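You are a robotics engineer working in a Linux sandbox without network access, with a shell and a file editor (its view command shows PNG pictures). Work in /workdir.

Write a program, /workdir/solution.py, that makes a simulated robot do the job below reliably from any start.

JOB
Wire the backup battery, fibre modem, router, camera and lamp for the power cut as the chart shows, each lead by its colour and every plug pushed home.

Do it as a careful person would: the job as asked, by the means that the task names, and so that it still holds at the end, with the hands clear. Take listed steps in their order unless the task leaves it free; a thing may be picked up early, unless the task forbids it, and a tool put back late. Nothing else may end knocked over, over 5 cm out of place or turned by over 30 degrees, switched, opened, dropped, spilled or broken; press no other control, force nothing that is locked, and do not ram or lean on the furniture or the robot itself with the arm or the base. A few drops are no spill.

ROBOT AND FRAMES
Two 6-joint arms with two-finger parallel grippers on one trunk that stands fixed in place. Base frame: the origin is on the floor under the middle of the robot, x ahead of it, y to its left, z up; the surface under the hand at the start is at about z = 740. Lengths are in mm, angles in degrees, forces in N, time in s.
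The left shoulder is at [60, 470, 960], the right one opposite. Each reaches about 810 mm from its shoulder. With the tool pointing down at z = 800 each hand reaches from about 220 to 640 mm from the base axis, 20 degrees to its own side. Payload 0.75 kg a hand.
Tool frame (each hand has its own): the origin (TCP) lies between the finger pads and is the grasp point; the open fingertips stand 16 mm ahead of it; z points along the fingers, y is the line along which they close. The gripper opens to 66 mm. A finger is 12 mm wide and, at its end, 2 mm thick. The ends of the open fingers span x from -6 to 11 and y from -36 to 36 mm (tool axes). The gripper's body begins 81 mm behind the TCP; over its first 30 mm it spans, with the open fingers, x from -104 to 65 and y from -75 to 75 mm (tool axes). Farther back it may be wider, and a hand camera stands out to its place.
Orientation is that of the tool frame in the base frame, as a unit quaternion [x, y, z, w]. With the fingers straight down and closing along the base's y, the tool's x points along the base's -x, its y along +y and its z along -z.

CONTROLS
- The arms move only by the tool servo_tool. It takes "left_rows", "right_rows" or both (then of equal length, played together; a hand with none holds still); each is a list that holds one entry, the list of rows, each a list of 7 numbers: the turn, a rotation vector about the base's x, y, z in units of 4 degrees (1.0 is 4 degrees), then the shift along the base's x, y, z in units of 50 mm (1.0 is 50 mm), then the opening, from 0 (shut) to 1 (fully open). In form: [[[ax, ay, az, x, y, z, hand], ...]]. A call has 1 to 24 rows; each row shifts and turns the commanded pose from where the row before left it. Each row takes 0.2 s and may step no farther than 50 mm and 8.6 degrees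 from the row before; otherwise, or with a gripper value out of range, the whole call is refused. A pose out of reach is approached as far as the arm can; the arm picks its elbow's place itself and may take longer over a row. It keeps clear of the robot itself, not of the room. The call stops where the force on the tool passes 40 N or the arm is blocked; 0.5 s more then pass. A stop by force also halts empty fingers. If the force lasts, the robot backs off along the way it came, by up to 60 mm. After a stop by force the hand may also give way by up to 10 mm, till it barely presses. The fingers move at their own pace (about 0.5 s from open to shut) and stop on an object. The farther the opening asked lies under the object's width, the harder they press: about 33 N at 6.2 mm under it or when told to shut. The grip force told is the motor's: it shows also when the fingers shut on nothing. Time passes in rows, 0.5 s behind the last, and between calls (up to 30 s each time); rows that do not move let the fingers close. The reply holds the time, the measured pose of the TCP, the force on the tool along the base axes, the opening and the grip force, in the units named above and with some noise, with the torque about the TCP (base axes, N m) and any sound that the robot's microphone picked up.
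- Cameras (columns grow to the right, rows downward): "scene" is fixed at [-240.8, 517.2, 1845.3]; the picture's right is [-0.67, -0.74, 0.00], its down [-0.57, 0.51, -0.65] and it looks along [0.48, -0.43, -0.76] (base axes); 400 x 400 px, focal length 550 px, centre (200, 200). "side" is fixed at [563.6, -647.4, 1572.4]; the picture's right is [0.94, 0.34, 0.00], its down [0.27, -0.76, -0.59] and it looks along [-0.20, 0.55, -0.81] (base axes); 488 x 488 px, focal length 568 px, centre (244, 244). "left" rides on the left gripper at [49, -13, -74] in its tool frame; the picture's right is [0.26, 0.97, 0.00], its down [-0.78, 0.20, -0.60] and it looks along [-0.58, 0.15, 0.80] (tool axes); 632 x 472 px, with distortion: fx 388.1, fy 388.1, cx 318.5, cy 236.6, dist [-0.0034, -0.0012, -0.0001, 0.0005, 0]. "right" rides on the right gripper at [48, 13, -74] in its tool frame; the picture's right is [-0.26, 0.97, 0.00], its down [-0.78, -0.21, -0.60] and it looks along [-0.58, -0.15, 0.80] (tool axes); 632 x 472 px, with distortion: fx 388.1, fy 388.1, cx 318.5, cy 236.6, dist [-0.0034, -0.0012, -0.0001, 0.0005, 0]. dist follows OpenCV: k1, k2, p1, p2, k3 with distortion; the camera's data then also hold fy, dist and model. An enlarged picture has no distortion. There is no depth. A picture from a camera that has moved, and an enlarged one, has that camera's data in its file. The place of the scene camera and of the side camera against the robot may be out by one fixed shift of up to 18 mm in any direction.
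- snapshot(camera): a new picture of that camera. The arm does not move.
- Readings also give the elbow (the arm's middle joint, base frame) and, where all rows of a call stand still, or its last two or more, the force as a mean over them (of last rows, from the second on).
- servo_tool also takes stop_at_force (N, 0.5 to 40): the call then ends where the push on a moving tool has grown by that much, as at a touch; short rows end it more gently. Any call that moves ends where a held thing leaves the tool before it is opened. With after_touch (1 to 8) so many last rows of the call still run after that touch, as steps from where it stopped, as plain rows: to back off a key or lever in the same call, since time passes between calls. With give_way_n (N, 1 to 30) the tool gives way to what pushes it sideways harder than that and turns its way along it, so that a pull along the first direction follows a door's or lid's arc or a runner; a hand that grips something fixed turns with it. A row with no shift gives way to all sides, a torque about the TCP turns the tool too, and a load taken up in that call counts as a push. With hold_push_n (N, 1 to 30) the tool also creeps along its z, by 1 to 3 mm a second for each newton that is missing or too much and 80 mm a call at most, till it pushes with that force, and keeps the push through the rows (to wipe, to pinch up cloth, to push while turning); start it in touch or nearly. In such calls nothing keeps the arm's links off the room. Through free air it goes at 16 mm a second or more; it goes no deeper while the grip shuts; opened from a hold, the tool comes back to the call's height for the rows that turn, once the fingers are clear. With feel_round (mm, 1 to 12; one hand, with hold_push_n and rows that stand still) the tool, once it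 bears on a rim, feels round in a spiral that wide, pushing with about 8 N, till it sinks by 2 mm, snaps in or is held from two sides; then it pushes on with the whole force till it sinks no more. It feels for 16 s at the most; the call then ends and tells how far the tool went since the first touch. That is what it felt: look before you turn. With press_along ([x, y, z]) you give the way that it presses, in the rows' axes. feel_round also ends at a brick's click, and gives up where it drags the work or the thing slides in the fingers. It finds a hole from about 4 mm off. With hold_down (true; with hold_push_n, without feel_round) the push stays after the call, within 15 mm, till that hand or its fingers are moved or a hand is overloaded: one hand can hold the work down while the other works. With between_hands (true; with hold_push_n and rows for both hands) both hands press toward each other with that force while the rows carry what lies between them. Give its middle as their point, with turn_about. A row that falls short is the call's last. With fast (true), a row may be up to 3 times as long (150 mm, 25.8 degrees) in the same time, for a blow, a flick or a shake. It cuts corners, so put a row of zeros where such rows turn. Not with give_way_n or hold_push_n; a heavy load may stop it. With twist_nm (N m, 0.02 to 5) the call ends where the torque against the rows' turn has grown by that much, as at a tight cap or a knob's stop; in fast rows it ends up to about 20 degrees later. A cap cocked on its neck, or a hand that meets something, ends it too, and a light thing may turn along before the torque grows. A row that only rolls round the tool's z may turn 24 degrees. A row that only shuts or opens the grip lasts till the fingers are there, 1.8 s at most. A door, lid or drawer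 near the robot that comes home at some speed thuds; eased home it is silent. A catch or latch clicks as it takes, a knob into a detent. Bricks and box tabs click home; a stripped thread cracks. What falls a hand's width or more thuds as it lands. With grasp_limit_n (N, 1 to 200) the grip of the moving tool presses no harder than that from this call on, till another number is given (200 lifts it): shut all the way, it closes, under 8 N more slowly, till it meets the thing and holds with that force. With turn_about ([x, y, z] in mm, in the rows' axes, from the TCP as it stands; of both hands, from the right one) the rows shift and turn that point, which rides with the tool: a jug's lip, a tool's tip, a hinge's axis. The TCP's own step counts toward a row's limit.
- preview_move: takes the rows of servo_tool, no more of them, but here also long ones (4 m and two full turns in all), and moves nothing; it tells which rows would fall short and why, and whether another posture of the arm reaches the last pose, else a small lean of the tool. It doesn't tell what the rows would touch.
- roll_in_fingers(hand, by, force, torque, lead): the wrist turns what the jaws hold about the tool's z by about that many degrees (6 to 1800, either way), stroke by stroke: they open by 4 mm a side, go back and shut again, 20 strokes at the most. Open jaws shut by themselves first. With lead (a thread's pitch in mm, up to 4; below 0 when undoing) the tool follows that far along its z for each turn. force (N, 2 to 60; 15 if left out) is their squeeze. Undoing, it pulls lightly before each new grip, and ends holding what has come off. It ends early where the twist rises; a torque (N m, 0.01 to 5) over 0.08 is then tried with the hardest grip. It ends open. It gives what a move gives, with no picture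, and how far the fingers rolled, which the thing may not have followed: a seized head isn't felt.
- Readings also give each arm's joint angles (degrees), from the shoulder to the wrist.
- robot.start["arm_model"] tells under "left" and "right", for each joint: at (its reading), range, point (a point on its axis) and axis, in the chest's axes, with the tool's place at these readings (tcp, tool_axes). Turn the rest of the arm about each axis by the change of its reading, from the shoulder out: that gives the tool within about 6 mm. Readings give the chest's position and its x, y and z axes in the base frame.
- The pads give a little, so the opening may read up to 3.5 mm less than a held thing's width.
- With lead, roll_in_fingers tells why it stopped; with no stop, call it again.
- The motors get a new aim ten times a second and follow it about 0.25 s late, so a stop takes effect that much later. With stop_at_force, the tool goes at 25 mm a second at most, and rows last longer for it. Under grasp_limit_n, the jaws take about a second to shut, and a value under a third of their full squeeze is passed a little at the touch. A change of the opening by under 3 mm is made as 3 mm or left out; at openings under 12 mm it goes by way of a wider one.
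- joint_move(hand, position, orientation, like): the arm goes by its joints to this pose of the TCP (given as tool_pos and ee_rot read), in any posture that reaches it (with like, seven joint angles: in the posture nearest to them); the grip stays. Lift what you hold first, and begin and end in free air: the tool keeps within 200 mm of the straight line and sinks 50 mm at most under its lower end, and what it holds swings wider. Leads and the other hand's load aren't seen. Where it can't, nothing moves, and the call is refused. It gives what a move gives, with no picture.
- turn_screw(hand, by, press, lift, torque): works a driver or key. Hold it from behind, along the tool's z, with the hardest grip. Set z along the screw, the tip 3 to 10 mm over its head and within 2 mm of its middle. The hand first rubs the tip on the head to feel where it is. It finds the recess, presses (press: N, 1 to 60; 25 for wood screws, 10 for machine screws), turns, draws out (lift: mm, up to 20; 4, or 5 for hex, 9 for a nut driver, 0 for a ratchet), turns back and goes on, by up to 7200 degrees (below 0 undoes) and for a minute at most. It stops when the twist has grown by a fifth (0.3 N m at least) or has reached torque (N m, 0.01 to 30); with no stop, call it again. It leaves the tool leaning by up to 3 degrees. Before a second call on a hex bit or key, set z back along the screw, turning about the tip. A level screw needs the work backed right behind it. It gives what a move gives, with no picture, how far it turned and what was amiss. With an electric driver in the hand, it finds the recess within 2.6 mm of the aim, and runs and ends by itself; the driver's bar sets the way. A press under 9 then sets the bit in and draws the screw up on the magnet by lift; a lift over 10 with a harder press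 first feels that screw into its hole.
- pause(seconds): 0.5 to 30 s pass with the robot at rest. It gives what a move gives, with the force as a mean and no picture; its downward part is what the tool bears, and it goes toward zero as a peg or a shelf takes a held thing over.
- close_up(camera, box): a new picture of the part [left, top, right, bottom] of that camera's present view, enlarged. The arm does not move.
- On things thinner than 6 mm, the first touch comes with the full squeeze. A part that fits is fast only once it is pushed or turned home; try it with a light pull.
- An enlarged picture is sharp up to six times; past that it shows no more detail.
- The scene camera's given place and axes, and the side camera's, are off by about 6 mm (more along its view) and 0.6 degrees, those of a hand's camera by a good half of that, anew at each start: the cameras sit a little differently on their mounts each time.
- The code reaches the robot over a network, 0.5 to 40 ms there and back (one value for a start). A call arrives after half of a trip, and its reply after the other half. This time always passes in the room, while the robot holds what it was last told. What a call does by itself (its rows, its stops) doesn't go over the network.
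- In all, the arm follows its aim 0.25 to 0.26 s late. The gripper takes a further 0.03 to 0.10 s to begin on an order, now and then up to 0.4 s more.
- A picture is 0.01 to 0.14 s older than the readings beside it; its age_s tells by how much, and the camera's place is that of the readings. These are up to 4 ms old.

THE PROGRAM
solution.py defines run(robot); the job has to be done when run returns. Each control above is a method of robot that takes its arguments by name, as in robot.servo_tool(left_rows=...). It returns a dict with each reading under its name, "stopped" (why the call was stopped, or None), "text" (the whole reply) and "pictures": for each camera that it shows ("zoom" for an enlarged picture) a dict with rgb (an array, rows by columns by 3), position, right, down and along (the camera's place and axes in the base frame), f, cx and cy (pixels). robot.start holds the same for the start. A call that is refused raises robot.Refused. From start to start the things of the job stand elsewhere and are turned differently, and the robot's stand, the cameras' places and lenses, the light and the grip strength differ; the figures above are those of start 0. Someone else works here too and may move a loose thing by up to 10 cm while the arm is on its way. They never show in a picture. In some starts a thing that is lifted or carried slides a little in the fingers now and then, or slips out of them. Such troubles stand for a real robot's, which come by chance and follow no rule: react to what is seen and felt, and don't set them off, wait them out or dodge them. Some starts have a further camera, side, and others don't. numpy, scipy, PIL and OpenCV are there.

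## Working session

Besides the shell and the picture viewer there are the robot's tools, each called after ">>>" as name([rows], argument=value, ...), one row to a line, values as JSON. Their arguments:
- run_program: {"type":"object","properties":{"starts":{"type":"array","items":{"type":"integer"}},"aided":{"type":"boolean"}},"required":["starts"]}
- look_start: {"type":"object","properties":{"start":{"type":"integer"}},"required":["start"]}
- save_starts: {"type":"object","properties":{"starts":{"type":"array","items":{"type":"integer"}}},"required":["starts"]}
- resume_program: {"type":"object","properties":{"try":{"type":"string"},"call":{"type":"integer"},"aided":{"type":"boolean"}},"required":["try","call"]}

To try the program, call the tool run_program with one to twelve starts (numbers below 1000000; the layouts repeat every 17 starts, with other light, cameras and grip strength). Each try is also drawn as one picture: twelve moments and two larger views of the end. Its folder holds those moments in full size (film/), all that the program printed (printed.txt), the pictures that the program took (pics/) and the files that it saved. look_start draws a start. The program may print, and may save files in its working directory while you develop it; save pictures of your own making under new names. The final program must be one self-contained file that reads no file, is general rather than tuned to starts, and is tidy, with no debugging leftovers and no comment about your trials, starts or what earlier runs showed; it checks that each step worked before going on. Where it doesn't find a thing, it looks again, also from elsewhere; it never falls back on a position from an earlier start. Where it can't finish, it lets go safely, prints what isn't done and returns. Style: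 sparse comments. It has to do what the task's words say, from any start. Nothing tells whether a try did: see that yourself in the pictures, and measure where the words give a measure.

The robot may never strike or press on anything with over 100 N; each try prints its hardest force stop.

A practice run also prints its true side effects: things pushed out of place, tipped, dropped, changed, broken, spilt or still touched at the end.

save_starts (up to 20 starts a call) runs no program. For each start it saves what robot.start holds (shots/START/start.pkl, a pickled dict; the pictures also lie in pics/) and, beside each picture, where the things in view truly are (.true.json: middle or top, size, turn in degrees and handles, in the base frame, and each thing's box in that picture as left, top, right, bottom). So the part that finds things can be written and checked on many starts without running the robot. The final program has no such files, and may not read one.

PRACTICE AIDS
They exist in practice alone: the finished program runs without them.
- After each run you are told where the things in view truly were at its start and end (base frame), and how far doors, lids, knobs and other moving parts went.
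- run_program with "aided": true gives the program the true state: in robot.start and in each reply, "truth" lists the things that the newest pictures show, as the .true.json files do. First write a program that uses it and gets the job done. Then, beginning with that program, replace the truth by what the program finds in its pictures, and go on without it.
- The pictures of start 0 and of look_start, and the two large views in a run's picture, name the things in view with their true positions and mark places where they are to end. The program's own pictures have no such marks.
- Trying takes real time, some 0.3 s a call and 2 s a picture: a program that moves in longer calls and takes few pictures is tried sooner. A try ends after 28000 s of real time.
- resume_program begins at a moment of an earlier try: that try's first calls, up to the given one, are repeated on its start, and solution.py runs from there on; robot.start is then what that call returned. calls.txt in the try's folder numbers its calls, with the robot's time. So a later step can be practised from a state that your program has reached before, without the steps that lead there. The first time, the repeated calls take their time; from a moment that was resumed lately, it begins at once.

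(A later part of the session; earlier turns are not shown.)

```bash
cd /workdir && sed -n 960,1370p solution.py
```

```text
class Planner:
    """Chooses from the map of the table what to do next, with which arm and by which hold."""

    def __init__(self, board):
        self.board, self.known = board, {}
        self.labels = self.loop_distance = self.crowding = self.on_top = self.last_roll = None
        self.setbacks, self.steps, self.strikes, self.undone = [], Counter(), Counter(), Counter()

    def study(self, colour):
        """Works out how far each cell is from the loops of the other plugged leads, and how crowded it is."""
        others = (self.labels >= 0) & (self.labels != COLOURS.index(colour))
        loops = others & np.isin(self.labels, [COLOURS.index(socket.colour) for socket in self.board.filled])
        loops &= pieces(cv2.dilate(loops.astype(np.uint8), disc(3)), 600) > 0
        self.loop_distance = np.minimum(cv2.distanceTransform((~loops).astype(np.uint8), cv2.DIST_L2, 3), 40)
        self.crowding = sum(100 * cv2.blur(others.astype(np.float32), size) for size in ((49, 35), (97, 67)))
        self.crowding += 40 - self.loop_distance

    def cells(self, image, points, outside=UNSEEN):
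        index = (self.board.pose.local(points)[..., :2] - ZONE[0::2]).round().astype(int)
        inside = ((index >= 0) & (index < image.shape)).all(-1)
        index = np.clip(index, 0, np.array(image.shape) - 1)
        return np.where(inside, image[index[..., 0], index[..., 1]], outside)

    def patch(self, pose, along, across):
        return self.cells(self.labels, strip(pose, along, across))

    def near_loop(self, pose, along, half_width):
        return self.cells(self.loop_distance, strip(pose, along, (.5, half_width)), 40).min() < 3

    def covered(self, plug, hold):
        """Whether a loop lies on the part of a plug that would stand out ahead of the fingers."""
        kind = KINDS[plug.kind]
        return self.near_loop(plug.pose, (-hold.back, kind.tip[0]), kind.body[1] / 2)

    def overhung(self, plug, hold):
        """Whether the slanted fingers may come down on a loop where it hangs above the table."""
        lean = -hold.pitch if hold.flip else hold.pitch
        behind, ahead = 6 + 25 * np.tan(np.radians([25 + lean, 25 - lean]))
        return self.near_loop(plug.pose, (-hold.back - behind, -hold.back + ahead), opening_for(plug.kind, hold) / 2)

    def pieces_of(self, colour):
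        return pieces((self.labels == COLOURS.index(colour)) | (self.labels == SHADED) & (colour == 'black'), 40)

    def unbroken(self, plugs):
        """Whether the map shows a lead all the way from plug to plug and clear of all loops, so that nothing lies over it."""
        parts = self.pieces_of(plugs[0].colour)
        first, second = self.cells(parts, [plug.pose([-12, 0, 0]) for plug in plugs])
        return first == second > 0 and self.loop_distance[parts == first].min() > 4

    def trapped(self, plug):
        """Whether a plug has slid under a loop, which then cuts its lead in two on the map."""
        parts = self.pieces_of(plug.colour)
        own = parts == max(1, np.median(self.cells(parts, strip(plug.pose, (-20, 0), (.5, 4)))))
        ends = [cv2.dilate(part.astype(np.uint8), disc(5)) > 0 for part in (own, (parts > 0) & ~own)]
        cuts = ends[0] & ends[1] & (self.loop_distance < 2)
        return self.cells(cuts, strip(plug.pose, (-110, -8), (.5, 50)), False).any()

    def outlook(self, pose, first):
        """A cost for where a plug is dragged or pushed to when the other end of its lead goes into a socket.
        A slack lead bends, and may tip the plug."""
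        drag = np.linalg.norm(pose.p - self.board.mouth(first).p) + 55 - LEAD_LENGTHS[first.colour]
        rest = -drag if drag > 0 else min(-drag / 4, 30)
        along = np.r_[rest - np.array([40, 15, -10]), np.linspace(0, rest, 4) - 12]
        costs = self.cells(self.crowding, pose(np.outer(along, [1, 0, 0])), 50)
        tipping = 0 if KINDS[first.kind].round else max(0, -drag - 80) / 6
        return costs[:3].mean() + costs[3:].mean() / 3 + abs(rest) / 20 + tipping + 30 * self.undone[first]

    def lying(self, plug, x, y, yaw):
        return self.board.pose @ Pose([x, y, KINDS[plug.kind].body[2] / 2], heading(yaw))

    def clutter(self, plug, hold):
        """A cost for the other cables that the fingers would land on or pinch; loops count most."""
        half, own = held_width(plug.kind, hold) / 2, COLOURS.index(plug.colour)
        on_top, middle, beside = (self.patch(plug.pose, (-hold.back - 6, -hold.back + 7), across)
                                  for across in ((.5, half - 1), (.5, half + 3), (half + 3, half + hold.play + 3.5)))
        area = ((middle >= 0) & (middle != own)).sum() + (beside >= 0).sum()
        if hold.rise > 4:
            area = .1 * area + ((on_top >= 0) & (on_top != own)).sum()
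        caught = self.near_loop(plug.pose, (-hold.back - 8, -hold.back + 9), half + hold.play + 3)
        return area + CAUGHT * caught + 20 * self.covered(plug, hold) + 150 * ((on_top == own).mean() < .25)

    def strain(self, arm, tools, opening, needed=3., own=None):
        """A cost for poses near the arm's limits or near an obstacle; infinite if there is no room."""
        slack = min(arm.slack(tool) for tool in tools)
        room = min(clearance(self.board, tool, opening, own=own) for tool in tools) if slack > 0 else 0
        if slack <= 0 or room < needed or np.ptp([arm.solve(tool)[3] for tool in tools]) > np.radians(70):
            return np.inf
        return max(0, 12 - slack) + max(0, 7 - room)

    def plugging_strain(self, arm, socket, hold):
        key = arm.side, socket, hold.back, hold.pitch, frozenset(self.board.filled)
            mouth, in_hand = self.board.mouth(socket), nominal_in_hand(socket.kind, hold)
            home = mouth @ in_hand.inverse()
            ways = [home, home.shifted(mouth.R[:, 0] * -30), gate_pose(arm, mouth, in_hand)]
            self.known[key] = self.strain(arm, ways, KINDS[socket.kind].body[1] + 6, 1.5, socket)

    def picking_strain(self, arm, plug, hold):
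        tool = grasp_pose(plug, hold)
        ways = [tool, backed_off(tool, 30), backed_off(tool, 30).shifted(UP * 30)]
        return self.strain(arm, ways, opening_for(plug.kind, hold))

    def twists(self, arm, plug, hold, goal, release):
        """Whether carrying a plug to a pose would put a turn into its cable."""
        return arm.long_way_round(grasp_pose(plug, hold), grasp_pose(plug._replace(pose=goal, roll=0), release))

    def convenient(self, spot, socket):
        """Whether some arm can take a plug from a spot to its socket with room to spare, even if it lies a little turned."""
        key = socket, *spot.p.round(), round(spot.yaw), frozenset(self.board.filled)
            plugs = [Plug(1, socket.colour, socket.kind, spot.varied(np.r_[0, 0, 0, 0, 0, yaw])) for yaw in (0, -15, 15)]
            self.known[key] = any(self.plugging_strain(arm, socket, hold) < 12
                                  and all(self.picking_strain(arm, plug, hold) < 8 for plug in plugs)
                                  for arm in self.board.arms for hold in PLAIN_HOLDS)

    def penalty(self, socket, arm, hold):
        """A cost for doing again what has failed before."""
        return sum(8 * ((failed.arm, failed.hold.back) == (arm, hold.back)) + 4 * (failed.hold.pitch == hold.pitch)
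                   for failed in self.setbacks if failed.socket == socket)

    def ranked(self, plug, socket, arms, holds, awkwardness):
        """Arms and holds with what they cost before the reach is checked, cheapest first."""
        clutter, options = {}, []
        for arm, hold in itertools.product(arms, [hold for hold in holds if meets(plug, hold)]):
            key = hold.back, hold.rise, hold.play
            if key not in clutter:
                clutter[key] = self.clutter(plug, hold)
            options.append((awkwardness(hold) + clutter[key] + self.penalty(socket, arm, hold), arm, hold))
        return sorted(options, key=lambda option: option[0])

    def direct(self, plug, socket, arms, limit=35.):
        """A plan to take a plug straight to its socket."""
        def awkwardness(hold):
            return {12: 0, 9: 3, 16: 11}[hold.back] + abs(hold.pitch - 25) / 3 + abs(hold.roll) + 6 - hold.play

        holds = [hold for hold in FIRM_HOLDS if KINDS[plug.kind].round or not hold.roll]
        best = Plan(limit, None, plug, None, socket)
        for cost, arm, hold in self.ranked(plug, socket, arms, holds, awkwardness):
            cost += self.plugging_strain(arm, socket, hold) if cost < best.cost else 0
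            cost += self.picking_strain(arm, plug, hold) if cost < best.cost else 0
            if cost < best.cost and not self.twists(arm, plug, hold, self.board.mouth(socket), hold._replace(roll=0)):
                best = best._replace(cost=cost, arm=arm, hold=hold)
        return best if best.arm else None

    def loose_holds(self, plug, socket, arm, flips=(0, 180)):
        """The best few plans for taking a plug that is only to be moved, cheapest first."""
        def awkwardness(hold):
            roll = righting(plug, hold)
            return (abs(hold.back - 12) / 3 + abs(hold.pitch - 15) / 8 + abs(hold.roll) / 4 + hold.rise * 2 + hold.flip / 30
                    + 6 - hold.play + 25 * self.overhung(plug, hold)
                    + tipped * (max(0, abs(roll) - MOST_ROLL) / 2 + 20 * (way_rolled(hold, roll) == self.last_roll)))

        tipped = abs(plug.roll) > TIPPED
        holds = [hold for hold in LOOSE_HOLDS if hold.flip in flips and (hold.back == BOOT or not tipped)]
        ranked = self.ranked(plug, socket, [arm], holds, awkwardness)
        plans = (Plan(cost + self.picking_strain(arm, plug, hold), arm, plug, hold, socket) for cost, _, hold in ranked)
        return sorted(itertools.islice((plan for plan in plans if plan.cost < np.inf), 8), key=lambda plan: plan.cost)

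    def put_at(self, plans, spot, foot=None):
        """The cheapest of some plans when the plug is to be laid down at a spot."""
        for plan in plans:
            release, laid = plan.hold, plan.plug._replace(pose=spot, roll=0)
            if abs(plan.plug.roll) > TIPPED:
                roll = np.clip(righting(plan.plug, plan.hold), -MOST_ROLL, MOST_ROLL)
                release = plan.hold._replace(roll=roll, rise=2 + abs(plan.hold.pitch) / 8, play=3)
            strain = self.picking_strain(plan.arm, laid, release)
            if strain < 8 and (foot or not self.twists(plan.arm, plan.plug, plan.hold, spot, release)):
                return plan._replace(cost=plan.cost + strain, spot=spot, foot=foot, release=release)
        return None

    def spots(self, plug, socket):
        """Free places for a plug with a cost for each, cheapest first. A tipped plug's lead is best drawn straight."""
        own, start, mouth = COLOURS.index(plug.colour), self.board.pose.inverse() @ plug.pose, self.board.mouth(socket)
        anchors = [self.board.mouth(other)([-35, 0, 0]) for other in self.plugged(plug.colour)]
        places = []
        for x, y, yaw in itertools.product(range(-190, -60, 15), range(-400, 360, 20), range(-90, 91, 30)):
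            spot, moved = self.lying(plug, x, y, yaw), np.hypot(x - start.p[0], y - start.p[1])
            spare = sum(LEAD_LENGTHS[plug.colour] - 115 - np.linalg.norm(spot([-35, 0, 0]) - anchor) for anchor in anchors)
            if 25 < moved < 420 and spare >= 0:
                cells, turned = self.patch(spot, (-40, 20, 2), (1, 22, 2)), abs((yaw - start.yaw + 180) % 360 - 180)
                crowding = ((cells >= 0) & (cells != own)).sum() / 3 + (cells == UNSEEN).mean() * 20
                crowding += self.cells(self.crowding, spot([-12, 0, 0]), 50) / 2 + (abs(plug.roll) > TIPPED) * spare / 6
                places.append((crowding + moved / 25 + turned / 15 + np.linalg.norm(spot.p - mouth.p) / 50, spot))
        return sorted(places, key=lambda place: place[0])

    def shifting(self, plans):
        """Completes one of some plans for taking a plug with a place nearby where it is easy to take."""
        for cost, spot in self.spots(plans[0].plug, plans[0].socket) if plans else []:
            plan = self.put_at(plans, spot)
            if plan and self.convenient(spot, plan.socket):
                return plan._replace(cost=plan.cost + cost)
        return None

    def lanes(self, plan, near, far):
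        """Where an arm can lay a lead out toward the other side: a cost, the held plug's place and the far plug's."""
        span, way = LEAD_LENGTHS[plan.plug.colour], -plan.arm.sign
        last, lanes = way * REACH_ACROSS - self.board.pose.p[1], []
        for x, y, slant in itertools.product(range(-200, -109, 10), range(-420, 361, 20), range(-60, 61, 20)):
            slack = max(0, way * (y - last) + span)
            end = np.array([x + slant + .5 * slack, y + way * (span - slack)])
            if slack < 240 and -220 <= end[0] <= -100 and -420 < end[1] < 360:
                spot = self.lying(plan.plug, *end, way * (90 - min(slack / 2, 70)))
                foot = self.lying(plan.plug, x, y, -90 * way)
                at_spot, at_foot = self.cells(self.crowding, [spot([-12, 0, 0]), foot([-20, 0, 0])], 50)
                cost = min(at_spot + self.outlook(foot, near), at_foot + self.outlook(spot, far)) + (at_spot + at_foot) / 4
                lanes.append((cost + slack / 4 + (abs(x + 160) + abs(end[0] + 160)) / 30, spot, foot))
        return sorted(lanes, key=lambda lane: lane[0])

    def laying(self, plans):
        """Completes one of some plans for taking a plug with a lane for its whole lead."""
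        if not plans:
            return None
        socket = plans[0].socket
        near, far = sorted((socket, mate_of(socket)), key=lambda end: plans[0].arm.sign * place_of(end))
        extra = 45 * (near.kind != socket.kind) + 10 * sum(failed.socket == socket for failed in self.setbacks)
        for cost, spot, foot in self.lanes(plans[0], near, far):
            plan = self.convenient(foot, far) and self.convenient(spot, near) and self.put_at(plans, spot, foot)
            if plan:
                return plan._replace(cost=plan.cost + cost + extra)
        return None

    def regrips(self, plug, socket):
        """Plans for taking hold of a plug in its socket, cheapest first."""
        plans = [Plan(self.plugging_strain(arm, socket, hold) + abs(hold.pitch - 25) / 3 + self.penalty(socket, arm, hold),
                      arm, plug, hold, socket) for arm in self.board.arms for hold in PLAIN_HOLDS]
        return sorted((plan for plan in plans if plan.cost < np.inf), key=lambda plan: plan.cost)

    def plugged(self, colour):
        return [socket for socket in SOCKETS if socket.colour == colour and socket in self.board.filled]

    def pairs(self, colour):
        """A lead's plugs on the table with the sockets that they are meant for, from left to right."""
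        sockets = [socket for socket in SOCKETS if socket.colour == colour and socket not in self.board.filled]
        plugs = find_plugs(self.labels, colour, self.board)[:len(sockets)]
        if len({socket.kind for socket in sockets}) == 2:
            plugs.sort(key=lambda plug: -(self.patch(plug.pose, (-22, 0), (.5, 10)) == COLOURS.index(colour)).sum())
            if len(plugs) == 1:
                sockets = [socket for socket in sockets if socket.kind == plugs[0].kind]
        elif len(plugs) == len(sockets):
            plugs.sort(key=lambda plug: -plug.pose.p[1])
        else:
            sockets = sockets[::1 if plugs and plugs[0].pose.yaw > 0 else -1]
        return [(plug._replace(kind=socket.kind), socket) for plug, socket in zip(plugs, sockets)]

    def first_end(self, colour, pairs):
        """Lays a lead out afresh unless it lies on top, the right way round and so that both ends will be easy to take."""
        plugs, arms = [plug for plug, _ in pairs], self.board.arms
        plans = filter(None, (self.direct(plug, socket, arms) for plug, socket in pairs))
        plan = cheapest(plan._replace(cost=plan.cost + sum(self.outlook(plug.pose, plan.socket) for plug in plugs
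                                                           if plug is not plan.plug)) for plan in plans)
        easy = len(plugs) == 2 and plan and plan.cost < 40 and self.unbroken(plugs)
        amiss = self.steps[colour] < 8 and (len(plugs) < 2 or plugs[0].pose.p[1] < plugs[1].pose.p[1])
        if amiss or self.strikes[colour] >= MOST_STRIKES or not (easy or colour == self.on_top):
            return cheapest(self.laying(self.loose_holds(plug, socket, arm, [0])) for plug, socket in pairs for arm in arms)
        return plan

    def second_end(self, colour, pairs, first):
        """Takes a lead's second plug to its socket or to a better place. If it is caught, the lead is begun anew."""
        arms = self.board.arms
        if colour == self.on_top and self.strikes[colour] < MOST_STRIKES:
            if not pairs:
                return None
            plug, socket = pairs[0]
            plan = (self.direct(plug, socket, arms)
                    or cheapest(self.shifting(self.loose_holds(plug, socket, arm)) for arm in arms))
            if plan and plan.cost < CAUGHT and not self.trapped(plug):
                return plan
        regrips = self.regrips(Plug(1, colour, first.kind, self.board.mouth(first)), first)
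        return cheapest(self.laying([plan for plan in regrips if plan.arm is arm]) for arm in arms)

    def plan_for(self, colour):
        self.study(colour)
        pairs, plugged = self.pairs(colour), self.plugged(colour)
        if plugged:
            return self.second_end(colour, pairs, plugged[0])
        return self.first_end(colour, pairs) or cheapest(self.shifting(self.loose_holds(plug, socket, arm))
                                                         for plug, socket in pairs for arm in self.board.arms)

    def next_plan(self):
        """Finishes a lead before the next, and takes those near the board before loops hang over them."""
        def begun(colour):
            return colour == self.on_top or bool(self.plugged(colour))

        def turn_of(colour):
            rows = np.r_[0, np.nonzero(self.labels == COLOURS.index(colour))[0]]
            return self.steps[colour] // 12, colour != self.on_top, not begun(colour), -np.percentile(rows, 70)

        for colour in sorted((colour for colour in COLOURS if len(self.plugged(colour)) < 2), key=turn_of):
            plan = self.plan_for(colour)
            if plan or begun(colour):
                self.steps[colour] += 1
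                self.strikes[colour] += 1
                self.on_top = colour if colour == self.on_top else None
                return plan
        return None

    def revised(self, plan, plug):
        """A plan of the same sort for a plug that has been seen from close by."""
        self.study(plug.colour)
        arm, socket = plan.arm, plan.socket if plug.kind == plan.socket.kind else mate_of(plan.socket)
        if (plan.foot or socket != plan.socket) and abs(plug.roll) <= TIPPED:
            return self.laying(self.loose_holds(plug, socket, arm, [0]))
        ready = abs(plug.roll) <= TIPPED and (plan.spot is None or plug.colour == self.on_top)
        plan = ready and self.direct(plug, socket, [arm], 42) or self.shifting(self.loose_holds(plug, socket, arm))
        return None if plan and plan.cost >= CAUGHT and self.plugged(plug.colour) else plan


SEARCH_PLACES = [(270, 150, 15), (270, 80, 15), (270, 220, 15), (330, 120, 15), (250, 20, 12), (230, 150, 5), (270, -40, 12)]
SURVEY_SHIFTS = [(0, 0), (45, 65), (-60, -45), (20, -30), (-30, 30)]
# outward and upward from the middle of a socket; a plug that meets the rim slides the other way
AIM_SHIFTS = [(.2, .35), (.2, .9), (0, -.3), (.8, .4), (-.5, .4), (.2, 1.4)]
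STEADY_FORCES, BRIEF_FORCES = (3, 5, 7, 9, 12, 14, 16, 18, 20), (24, 27, 30, 33, 36, 40, 44)
ROCKING = [(1, 0), (1, 1), (0, 1), (-1, 0), (-1, -1), (0, -1)]
# how far ahead of its far plug and how high a lead is held while it is laid down, as shares of its length, and the pitch
LAYING_ARC = [(.06, .97, 70), (.35, .86, 55), (.62, .66, 40), (.82, .4, 22)]
# back from the board and up
DETOURS = [(0, 0), (40, 10), (0, 50), (80, 30), (50, 90), (-40, 50), (110, 70), (0, 140), (90, 160)]
HOME_GAP, MOST_LEAN = 2.2, 3.6
LOOP_HEIGHT = 95
MOST_STEPS = 70


class Job:
    def __init__(self, robot):
        self.robot = robot
        self.arms = [Arm(robot, side) for side in ('left', 'right')]
        self.board, self.active = Board(self.arms), self.arms[1]
        self.planner, self.plan, self.unchecked = Planner(self.board), None, []
        self.engaged, self.touched, self.fruitless, self.straightened = False, False, 0, Counter()

    def travel(self, arm, goal, margin=12., step=35.):
        """Moves through free air, by a detour up and away from the board if the straight way is not clear.
        An empty hand crosses the table above the loops of the plugged leads."""
        def room(tool):
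            return clearance(self.board, tool, max(arm.opening, arm.width), arm.load)

        def clear(tool, growth):
            needed = (least + growth * np.linalg.norm(tool.p - end) for end, least in ends)
            return tool.p[2] > min(start.p[2], goal.p[2]) - 12 and room(tool) > min(margin, *needed)

        self.use(arm)
        start, empty = arm.tool(), not len(arm.load)
        ends = [(pose.p, room(pose) - 2) for pose in (start, goal)]
        crossing = empty and np.linalg.norm((goal.p - start.p)[:2]) > 70
        for growth, (back, up) in itertools.product((.25, .1, 0) if empty else (0,), DETOURS):
            detour = []
            for pose in start, goal:
                rise = max(up, LOOP_HEIGHT - self.board.pose.local(pose(FINGERTIP))[2]) if crossing else up
                via = pose.shifted(self.board.pose.R @ [-back, 0, rise])
                detour += [via] if rise > 5 and arm.slack(via) > 0 else []
            path = arm.route(detour + [goal], step)
            if all(clear(tool, growth) for tool in map(arm.tool, path)):
                return arm.follow(path)
        raise Trouble(f'no clear way for the {arm.side} arm')

    def park(self, arm):
        arm.opening, rest = FULL_OPENING, Pose([300, 350 * arm.sign, NOMINAL_TABLE + 240], hand_axes(0, 0))
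        if self.board.pose is None:
            arm.move(rest)
        else:
            self.travel(arm, rest)

    def use(self, arm):
        if self.active is not arm:
            self.park(self.active)
            self.active = arm

    def find_board(self, arm):
        self.use(arm)
        for x, y, pitch in SEARCH_PLACES:
            arm.move(Pose([x, y * arm.sign, NOMINAL_TABLE + 165], hand_axes(-10 * arm.sign, pitch)))
            view = arm.look()
            if self.board.find(view):
                return view
        raise Trouble(f'the {arm.side} camera does not find the devices')

    def calibration_poses(self, arm, count):
        """Safe poses that look at the sockets, with joint angles as different as can be."""
        random, poses = np.random.default_rng(0), []
        for y, distance, yaw, pitch, roll in random.uniform((-60, 140, -55, -10, -35), (300, 260, 55, 40, 35), (900, 5)):
            axes = self.board.pose.R @ hand_axes(yaw, pitch, roll)
            pose = arm.aim(self.board.pose([0, y * arm.sign, SOCKET_HEIGHT]), distance, axes, 6)
            sight = self.board.pose.R.T @ pose.R @ arm.mount.R[:, 2]
            if (sight[0] > .6 and sight[2] < -.25 and pose.p[1] * arm.sign > -60 and pose.p[0] > 230 and arm.slack(pose) > 8
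                    and pose(hand_points(FULL_OPENING))[:, 2].min() > NOMINAL_TABLE + 50
                    and clearance(self.board, pose, FULL_OPENING) > 35):
                poses.append(pose)
        angles = np.array([arm.solve(pose) for pose in poses]) * [1.5, 2, 1.5, .7, 1.5, .7]
        chosen = [np.linalg.norm(angles - angles.mean(0), axis=1).argmin()]
        while len(chosen) < count:
            chosen.append(np.linalg.norm(angles[:, None] - angles[chosen], axis=2).min(1).argmax())
        order = [chosen.pop(0)]
        while chosen:
            order.append(chosen.pop(np.linalg.norm(angles[chosen] - angles[order[-1]], axis=1).argmin()))
        return [poses[k] for k in order]

    def calibrate(self, arm):
        views = [self.find_board(arm)]
        for pose in self.calibration_poses(arm, 14):
            self.travel(arm, pose, 25)
            views.append(arm.look())
            self.board.observe(views[-1], 16)
            self.board.adjust()
        for view in views:
            view.update()
            self.board.observe(view, 4)
        self.board.adjust()

    def viewpoint(self, target, distance, arms, yaw=0., pitch=-20.):
```

```bash
cd /workdir && sed -n 1370,1790p solution.py
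```

```text
    def viewpoint(self, target, distance, arms, yaw=0., pitch=-20.):
        """The arm and pose nearest to a wish from which the camera looks down on a target."""
        options = [(abs(turned) / 10 + abs(raised) / 5 + abs(rolled) / 4 + farther * 30 + 2 * (arm is not self.active), arm,
                    arm.aim(target, distance * (1 + farther), hand_axes(yaw + turned, pitch + raised, rolled)))
                   for turned in (0, -15, 15, -30, 30, -50, 50, -90, 90) for raised in (0, 10, 20, 32)
                   for rolled in (0, -15, 15) for farther in (0, .25) for arm in arms]
        best = np.inf, None, None
        for cost, arm, pose in sorted(options, key=lambda option: option[0]):
            if cost >= best[0]:
                break
            slack = arm.slack(pose)
            if (slack > 2 and cost + max(0, 12 - slack) < best[0] and clearance(self.board, pose, FULL_OPENING) > 12
                    and pose(hand_points(FULL_OPENING))[:, 2].min() > self.board.pose.p[2] + 55):
                best = cost + max(0, 12 - slack), arm, pose
        return best[1:] if best[1] else None

    def look_from(self, station, points=None):
        """Takes a picture from a viewpoint, enlarged to the points if there are any."""
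        if station is None:
            raise Trouble('a place cannot be looked at')
        arm, pose = station
        self.use(arm)
        arm.opening = FULL_OPENING
        self.travel(arm, pose, step=42)
        arm.resync()
        return arm.look() if points is None else arm.zoom(points)

    def survey(self, shift):
        """Maps the table in front of the board."""
        def order(station):
            arm, pose = station
            return (0, abs(pose.p[1])) if arm is self.active else (1, -abs(pose.p[1]))

        targets = [self.board.pose([shift[0] - 125, y + shift[1], 0]) for y in range(-410, 401, 135)]
        stations = sorted(filter(None, (self.viewpoint(target, 270, self.arms) for target in targets)), key=order)
        grid = self.board.pose(zone_grid(0))
        whole, nearest = np.full(grid.shape[:2], UNSEEN, np.int8), np.full(grid.shape[:2], np.inf)
        for station in stations:
            view = self.look_from(station)
            labels, distance = label_table(view, self.board), np.linalg.norm(grid - view.camera.p, axis=-1)
            better = (labels != UNSEEN) & (distance < nearest)
            whole[better], nearest[better] = labels[better], distance[better]
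        self.planner.labels = whole

    def inspect(self, plan):
        """Looks at a plug from close above, if need be from several sides. Returns the picture and the plug."""
        def merit(fit):
            return fit.score - .08 * (fit.kind != plan.plug.kind) - .08 * (abs(fit.roll) > ASKEW)

        arm, expected = plan.arm, plan.plug
        best, plug = None, expected._replace(score=.33)
        free = [socket for socket in (plan.socket, mate_of(plan.socket)) if socket not in self.board.filled]
        kinds = dict.fromkeys(socket.kind for socket in free)
        for turned, arms in ((0, [arm]), (70, [arm]), (-70, [arm]), (0, self.arms)):
            station = self.viewpoint(expected.pose([-12, 0, 0]), 160, arms, expected.pose.yaw + plan.hold.flip + turned)
            if station and plug.score < .55:
                view = self.look_from(station, expected.pose(corners((-58, 32, -35, 35, 0, 0))))
                found = find_plugs(label_table(view, self.board, 2.5), plug.colour, self.board)
                guesses = [near for near in found if np.linalg.norm(near.pose.p - expected.pose.p) < 30][:1] + [expected]
                for kind, guess in itertools.product(kinds, guesses):
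                    if plug.score < .8 or (abs(plug.roll) > ASKEW and kind != plug.kind):
                        fitted = fit_lying(view, resting(guess, kind=kind), LYING_SPREAD, (6, *FIT_REACHES))
                        if merit(fitted) > merit(plug) + .03:
                            best, plug = view, fitted
        if best is None:
            raise Trouble(f'the {plug.colour} plug is no longer where it was')
        labels = label_table(best, self.board)
        self.planner.labels = np.where(labels == UNSEEN, self.planner.labels, labels)
        return best, plug

    def revise(self, plug):
        plan = self.planner.revised(self.plan, plug)
        if plan is None:
            raise Trouble(f'there is no room to take the {plug.colour} plug')
        self.plan = plan

    def hover(self, plan, above):
        """Brings the open fingers over a plug and measures it from there as well."""
        arm, plug = plan.arm, plan.plug
        arm.grip(opening_for(plug.kind, plan.hold) + (0 if on_body(plan.hold) else 12))
        self.travel(arm, backed_off(grasp_pose(plug, plan.hold), 30))
        close = arm.zoom(plug.pose(corners((-KINDS[plug.kind].body[0] - 14, 12, -13, 13, -10, 10))))
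        seen = fit_lying(close, plug, HOVER_SPREAD, FIT_REACHES)
        if seen.score < .25:
            raise Trouble(f'the {plug.colour} plug is not where it was')
        if abs(folded(seen.roll - plug.roll)) > ASKEW:
            plug = resting(plug, roll=seen.roll)
        views, doubt = ([above, close], 1) if above.arm is arm else ([close], [1, 1, .35, 1, 1, 1])
        plug = fit_rolled(views, plug, HOVER_SPREAD * doubt, FIT_REACHES)
        return plug if plug.score > .25 else seen

    def close_on(self, plan):
        """Goes down round a plug and shuts. Returns the plug's pose in the tool's frame."""
        arm, plug, tool = plan.arm, plan.plug, grasp_pose(plan.plug, plan.hold)
        self.engaged = self.touched = True
        arm.opening = opening_for(plug.kind, plan.hold)
        arm.move(backed_off(tool, 21))
        arm.glide(FINGERTIP, tool(FINGERTIP), tool.R[:, 2], (15, 10, 6))
        for distance, enough in ((3.5, 0), (1.5, 0), (0, 0), (0, 1.5), (0, 1.5)):
            if arm.force[2] < 20 and FINGERTIP[2] - tool.local(arm.tool()(FINGERTIP))[2] > enough:
                arm.glide(FINGERTIP, tool(FINGERTIP), tool.R[:, 2], [distance])
        if arm.force[2] > 20:
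            arm.nudge(UP * (arm.force[2] - 14) / 3)
        arm.grip(0)
        width = held_width(plug.kind, plan.hold)
        if not (width - 2.9 if on_body(plan.hold) else 1.2) < arm.width < width + 1.5:
            raise Trouble(f'the fingers did not shut on the sides of the {plug.colour} plug')
        lying = arm.tool().inverse() @ plug.pose
        forward, across = unit(lying.R[:, 0] * [1, 0, 1]), np.array([0, np.sign(lying.R[1, 1]), 0])
        in_hand = Pose(lying.p * [1, 0, 1], np.transpose([forward, across, np.cross(forward, across)]))
        arm.load = in_hand(corners((0, KINDS[plug.kind].tip[0], -6, 6, -4, 4)))
        return in_hand

    def pick(self, plan):
        arm, plug, hold = plan.arm, plan.plug, plan.hold
        in_hand = self.close_on(plan)
        if plan.spot is None and arm.width > held_width(plug.kind, hold):
            self.planner.strikes[plug.colour] = MOST_STRIKES
            raise Trouble(f'the {plug.colour} plug lies askew')
        drawn = arm.tool().shifted(UP * 2 - heading(plug.pose.yaw)[:, 0] * (hold.back + 20))
        if self.planner.covered(plug, hold) and arm.slack(drawn) > 0 and clearance(self.board, drawn, arm.width) > 2:
            arm.move(drawn, step=10)
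        raised = backed_off(arm.tool(), 30)
        arm.move(raised, raised.shifted(UP * 30), step=15)
        return in_hand

    def dangle(self, arm, in_hand, point, yaw, pitch, step):
        """Moves as near as can be to a wish for where a held plug's cable starts to hang and how the plug points."""
        changes = itertools.product((0, 30, -30), range(0, 330, 20),
                                    (0, -15, 15, -30, 30, -50, 50, -80, 80), (0, -15, 15, -30, 30, 45))
        for dx, dy, turned, raised in sorted(changes, key=lambda change: np.abs(change) @ (1 / np.array([8, 12, 3, 10]))):
            cable = self.board.pose @ Pose(np.add(point, [dx, dy * arm.sign, 0]), heading(yaw + turned, pitch + raised))
            tool = cable @ Pose([50, 0, 0], np.eye(3)) @ in_hand.inverse()
            if arm.slack(tool) > 7 and clearance(self.board, tool, arm.width) > 20:
                return self.travel(arm, tool, step=step)
        raise Trouble(f'the {arm.side} arm cannot lift the lead clear')

    def lay_out(self, plan, in_hand):
        """Draws a lead up and out from under all others, and lays it on top of them without a twist."""
        arm, length = plan.arm, LEAD_LENGTHS[plan.plug.colour] - 45
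        start, foot, spot = (self.board.pose.inverse() @ pose for pose in (plan.plug.pose, plan.foot, plan.spot))
        below, inward = np.array([np.clip(start.p[0] - 30, -190, -140), start.p[1], 0]), -90 * arm.sign
        for height, share, pitch in ((170, .15, 20), (length - 90, .4, 45), (length + 50, .6, 60)):
            yaw = np.clip(start.yaw, -90, 90) * (1 - share) + inward * share
            self.dangle(arm, in_hand, below + UP * height, yaw, pitch, 20)
        self.dangle(arm, in_hand, foot.p + UP * (length + 45), inward, 70, 15)
        self.robot.pause(seconds=4)
        way = spot.p - foot.p
        for ahead, height, pitch in LAYING_ARC:
            point = foot.p + unit(way) * min(ahead * length, np.linalg.norm(way) + 20) + UP * height * length
            self.dangle(arm, in_hand, point, inward, pitch, 14)

    def carry(self, plan, in_hand):
        """Carries a plug toward its socket, over the other leads as far as its cable allows."""
        arm, mate = plan.arm, mate_of(plan.socket)
        start, gate = arm.tool(), gate_pose(arm, self.board.mouth(plan.socket), in_hand)
        for share in (.1, .5, .9):
            tool = start.toward(gate, share)
            tail = tool(in_hand([-35, 0, 0])) - self.board.mouth(mate)([-35, 0, 0])
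            room = np.sqrt(max((LEAD_LENGTHS[plan.plug.colour] - 105) ** 2 - tail[:2] @ tail[:2], 0))
            tool = tool.shifted(UP * max((min(room, 130) if mate in self.board.filled else 60) - tail[2], 0))
            if arm.slack(tool) > 3 and clearance(self.board, tool, arm.width, arm.load) > 15:
                self.travel(arm, tool, step=25)

    def let_go(self, arm):
        arm.grip(max(arm.opening, arm.width + 14))
        arm.load, self.engaged, tool = np.zeros((0, 3)), False, arm.tool()
        for away in (backed_off(tool, 38), backed_off(tool, 25), tool.shifted(UP * 30)):
            if arm.handy(away) and arm.slack(away) > 0:
                return arm.move(away, step=14)

    def lay_down(self, plan):
        arm, tool = plan.arm, grasp_pose(plan.plug._replace(pose=plan.spot, roll=0), plan.release)
        self.travel(arm, backed_off(tool, 30).shifted(UP * 30), step=25)
        arm.move(backed_off(tool, 21), step=15)
        arm.glide(FINGERTIP, tool(FINGERTIP), tool.R[:, 2], (13, 7, 3, .5))
        self.let_go(arm)

    def free_hand(self):
        """After a failed step, lays down what is carried and takes the fingers clear."""
        arm = self.active
        depth, _, height = self.board.pose.local(arm.tool()(FINGERTIP))
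        if self.plan and len(arm.load) and arm.width > 1.2 and depth < -35 and height > 12:
            plans = (self.planner.put_at([self.plan], spot) for _, spot in self.planner.spots(self.plan.plug, self.plan.socket))
            for plan in itertools.islice(filter(None, plans), 1):
                try:
                    self.lay_down(plan)
                except Trouble as trouble:
                    print(trouble)
        if self.engaged:
            self.let_go(arm)

    def line_up(self, plan, in_hand):
        """Brings a held plug before its socket and measures both. Returns the socket's pose and the plug's in the hand."""
        arm, mouth = plan.arm, self.board.mouth(plan.socket)
        self.travel(arm, gate_pose(arm, mouth, in_hand), step=25)
        held = plan.plug._replace(pose=arm.tool() @ in_hand, roll=0)
        view = arm.zoom(np.vstack([held.pose(corners((-36, 10, -12, 12, -9, 9))), mouth(corners((0, 0, -14, 14, -10, 12)))]))
        held = fit_held(view, held)
        in_hand = view.tool.inverse() @ held.pose
        if held.score < .45 or arm.width < 5 or clearance(self.board, mouth @ in_hand.inverse(), arm.width) < -1:
            raise Trouble(f'the {held.colour} plug has slipped')
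        place = match_socket(view, plan.socket, mouth, 3)
        return mouth if place is None else Pose(place, mouth.R), in_hand

    def approach(self, plan, mouth, in_hand):
        """Steers a held plug's tip into the socket's mouth. Returns by how much the command has to lead the joints."""
        arm, length, axis = plan.arm, KINDS[plan.socket.kind].tip[0], mouth.R[:, 0]
        tip, home = in_hand([length, 0, 0]), mouth @ in_hand.inverse()
        for _ in range(3):
            arm.move(home.shifted(-axis * (length + 45)), step=20)
            arm.move(home.shifted(-axis * (length + 22)), step=10)
            error = arm.glide(tip, mouth.p, axis, (15, 10, 7, 4.8, 3.2, 1.7))
            if error < .9:
                break
        lead = .3 * (arm.command - arm.q) + .7 * arm.sag
        arm.glide(tip, mouth.p, axis, (0, -1.5, -3))
        return lead

    def press(self, plan, mouth, in_hand, lead, force, rock=False):
        """Presses a held plug along its socket's axis, or pulls if the force is negative. Returns how deep its tip is.
        A high force is given only briefly, and slanted against the plug's tipping in the fingers."""
        def command(newtons, tilt=(0, 0)):
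            plug = mouth.varied(np.r_[mouth.local(arm.tool()(in_hand.p))[0] + np.sign(force), 0, 0, 0, tilt])
            slant = np.clip(-.2 - .2 * mouth.local(arm.tool()(tip))[2], -.4, .1) if newtons > 15 and not rock else 0
            return arm.joints_for(plug @ in_hand.inverse()) + lead + arm.bend(tip, mouth.R[:, 0] + UP * slant, newtons)

        arm, tip = plan.arm, in_hand([KINDS[plan.socket.kind].tip[0], 0, 0])
        try:
            if force in BRIEF_FORCES:
                arm.send([command(force), command(force), command(12)])
            else:
                arm.send([(arm.command + command(force)) / 2] + [command(force, tilt) for tilt in ROCKING * rock + [(0, 0)] * 2])
        except Trouble:
            if force < 0:
                raise
        return mouth.local(arm.tool()(tip))[0]

    def push_home(self, plan, mouth, in_hand, lead):
        """Pushes harder and harder till the plug is heard to snap in, then eases off. Tells whether it did.
        Rocking keeps a plug from binding, but makes a round one creep in the fingers."""
        arm, kind, share = plan.arm, KINDS[plan.socket.kind], 0
        arm.heard_snap = False
        for force in STEADY_FORCES + BRIEF_FORCES:
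            rock = force in STEADY_FORCES[3:] and bool(share < .3 or not kind.round)
            share = self.press(plan, mouth, in_hand, lead, force, rock) / kind.tip[0]
            stuck = force >= 12 and share < .17 or force >= 20 and share < .35
            if arm.heard_snap or stuck or share > 1.3:
                break
        self.press(plan, mouth, in_hand, lead, 0)
        return arm.heard_snap

    def pull_out(self, plan, mouth, in_hand):
        """Pulls harder and harder till the held plug is clear of its socket."""
        for force in range(4, 46, 3):
            if self.press(plan, mouth, in_hand, plan.arm.sag, -force) < -2:
                plan.arm.heard_pop = False
                return plan.arm.move((mouth @ in_hand.inverse()).shifted(mouth.R[:, 0] * -55), step=15)
        raise Trouble(f'the {plan.plug.colour} plug does not come out')

    def plug_in(self, plan, in_hand):
        """Lines a plug up and pushes it home; after each miss it is measured anew and aimed a little differently.
        One that goes most of the way in and does not snap needs a new grip."""
        for outward, upward in AIM_SHIFTS:
            mouth, in_hand = self.line_up(plan, in_hand)
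            mouth = mouth.shifted(mouth.R @ [0, outward * plan.arm.sign, upward])
            self.unchecked += [plan.socket] * (plan.socket not in self.unchecked)
            if self.push_home(plan, mouth, in_hand, self.approach(plan, mouth, in_hand)):
                self.board.filled.add(plan.socket)
                return self.let_go(plan.arm)
            gap = -mouth.local(plan.arm.tool()(in_hand.p))[0]
            self.pull_out(plan, mouth, in_hand)
            if gap < .4 * KINDS[plan.socket.kind].tip[0]:
                break
        raise Trouble(f'the {plan.plug.colour} plug does not go home')

    def grip_in_socket(self, plan):
        self.use(plan.arm)
        self.board.filled.discard(plan.socket)
        self.unchecked.append(plan.socket)
        plan.arm.grip(opening_for(plan.plug.kind, plan.hold))
        self.travel(plan.arm, backed_off(grasp_pose(plan.plug, plan.hold), 35))
        return self.close_on(plan)

    def reseat(self, plug, socket, home):
        """Takes hold of a plug in its socket and sets it straight. One that is not home is pushed on, or plugged in anew."""
        self.plan = plan = cheapest(self.planner.regrips(plug, socket))
        if plan is None:
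            raise Trouble(f'there is no room to take the {plug.colour} plug')
        mouth, in_hand = self.board.mouth(socket), self.grip_in_socket(plan)
        for force in (7, 12, 0) if home else ():
            self.press(plan, mouth, in_hand, plan.arm.sag, force)
        if home or self.push_home(plan, mouth, in_hand, plan.arm.sag):
            self.board.filled.add(socket)
            return self.let_go(plan.arm)
        self.pull_out(plan, mouth, in_hand)
        self.plug_in(plan, in_hand)

    def plug_at(self, socket):
        """The plug in a socket as seen from above, or None if there is none."""
        mouth, shares = self.board.mouth(socket), []
        guesses = [Plug(0, socket.colour, socket.kind, mouth.varied(np.r_[-out, -yaw / 9, 0, 0, 0, yaw]))
                   for out, yaw in ((0, 0), (6, 0), (0, 12), (0, -12))]
        top = strip(mouth.shifted(UP * KINDS[socket.kind].body[2] / 3), (-20, -11), (.5, 3))
        for yaw, pitch in ((0, -10), (30, 0), (-30, 0)):
            station = self.viewpoint(mouth([-12, 0, 0]), 150, self.arms, yaw, pitch)
            try:
                view = self.look_from(station, mouth(corners((-42, 12, -16, 16, -10, 10))))
            except Trouble as trouble:
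                print(trouble)
                continue
            plug = guesses[0]
            for guess in guesses:
                if plug.score < .7:
                    plug = max(plug, fit_plug([view], guess, SEATED_SPREAD, (5, 3, 1.5, .8)), key=lambda fit: fit.score)
            if plug.score > .35:
                return plug
            shares.append((colourfulness(view.sample(view.rgb, top), socket.colour, view.wood) > 0).mean())
        if not shares:
            raise Trouble(f'{socket.device} {socket.label} cannot be looked at')
        return guesses[0] if socket in self.board.filled and np.median(shares) > .7 else None

    def check(self, socket):
        """Looks whether a socket's plug is home, and mends it if it stands out or leans."""
        plug = self.plug_at(socket)
        if plug is None:
            self.board.filled.discard(socket)
        elif self.board.mouth(socket).local(plug.pose.p)[0] < -HOME_GAP:
            self.reseat(plug, socket, home=False)
        else:
            self.board.filled.add(socket)
            if abs(plug.pose.yaw - self.board.pose.yaw) > MOST_LEAN and self.straightened[socket] < 2:
                self.straightened[socket] += 1
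                self.reseat(plug, socket, home=True)

    def take(self):
        """Takes hold of the planned plug, on the table or in its socket. Returns its pose in the tool's frame."""
        if self.plan.socket in self.board.filled:
            self.planner.undone[self.plan.socket] += 1
            in_hand = self.grip_in_socket(self.plan)
            self.pull_out(self.plan, self.board.mouth(self.plan.socket), in_hand)
            return in_hand
        above, plug = self.inspect(self.plan)
        for _ in range(3):
            self.revise(plug)
            plug = self.hover(self.plan, above)
            if abs(folded(plug.roll - self.plan.plug.roll)) < ASKEW:
                return self.pick(self.plan._replace(plug=plug))
        raise Trouble(f'it is not clear how the {plug.colour} plug lies')

    def next_step(self):
        """Maps the table, then takes one plug to its socket, or it or its whole lead to a better place."""
        self.survey(SURVEY_SHIFTS[self.fruitless % len(SURVEY_SHIFTS)])
        self.fruitless += 1
        self.plan = self.planner.next_plan()
        if self.plan is None:
            raise Trouble('no loose plug can be taken')
        in_hand, self.fruitless = self.take(), 0
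        plan, colour = self.plan, self.plan.plug.colour
        if plan.foot:
            self.lay_out(plan, in_hand)
            self.lay_down(plan)
            self.planner.on_top, self.planner.strikes[colour] = colour, 0
        elif plan.spot:
            self.lay_down(plan)
            self.planner.last_roll = way_rolled(plan.hold, plan.release.roll)
        else:
            self.carry(plan, in_hand)
            self.planner.on_top = colour
            self.plug_in(plan, in_hand)
            self.planner.strikes[colour] = 0

    def wire(self):
        """Works till every plug has been seen at home with nothing touched since, or till no more headway is made."""
        for _ in range(5 * MOST_STEPS):
            complete = len(self.board.filled) == len(SOCKETS)
            weary = self.fruitless > 15 or self.planner.steps.total() >= MOST_STEPS
            if self.touched and (complete or weary or self.fruitless > 3 or any(arm.heard_pop for arm in self.arms)):
                doubtful = self.board.filled | set(self.unchecked)
                self.unchecked = [socket for socket in SOCKETS[::self.active.sign] if socket in doubtful]
                self.touched = False
                for arm in self.arms:
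                    arm.heard_pop = False
            if not self.unchecked and (complete or weary):
                return
            try:
                self.free_hand()
                self.plan = None
                if self.unchecked:
                    self.check(self.unchecked.pop(0))
                else:
                    self.next_step()
            except Exception as trouble:
                print(trouble)
                self.planner.setbacks += [self.plan] if self.plan else []

    def finish(self):
        for step in (self.free_hand, lambda: self.park(self.active)):
            try:
                step()
            except Exception as trouble:
                print(trouble)
        for socket in SOCKETS:
            if socket not in self.board.filled or socket in self.unchecked:
                print(f'not done: the {socket.colour} plug for {socket.device} {socket.label}')


def run(robot):
    job = Job(robot)
    try:
        for arm in job.arms:
            job.calibrate(arm)
    except (Trouble, robot.Refused) as trouble:
        print(f'nothing is wired: {trouble}')
        return
    job.wire()
    job.finish()
```

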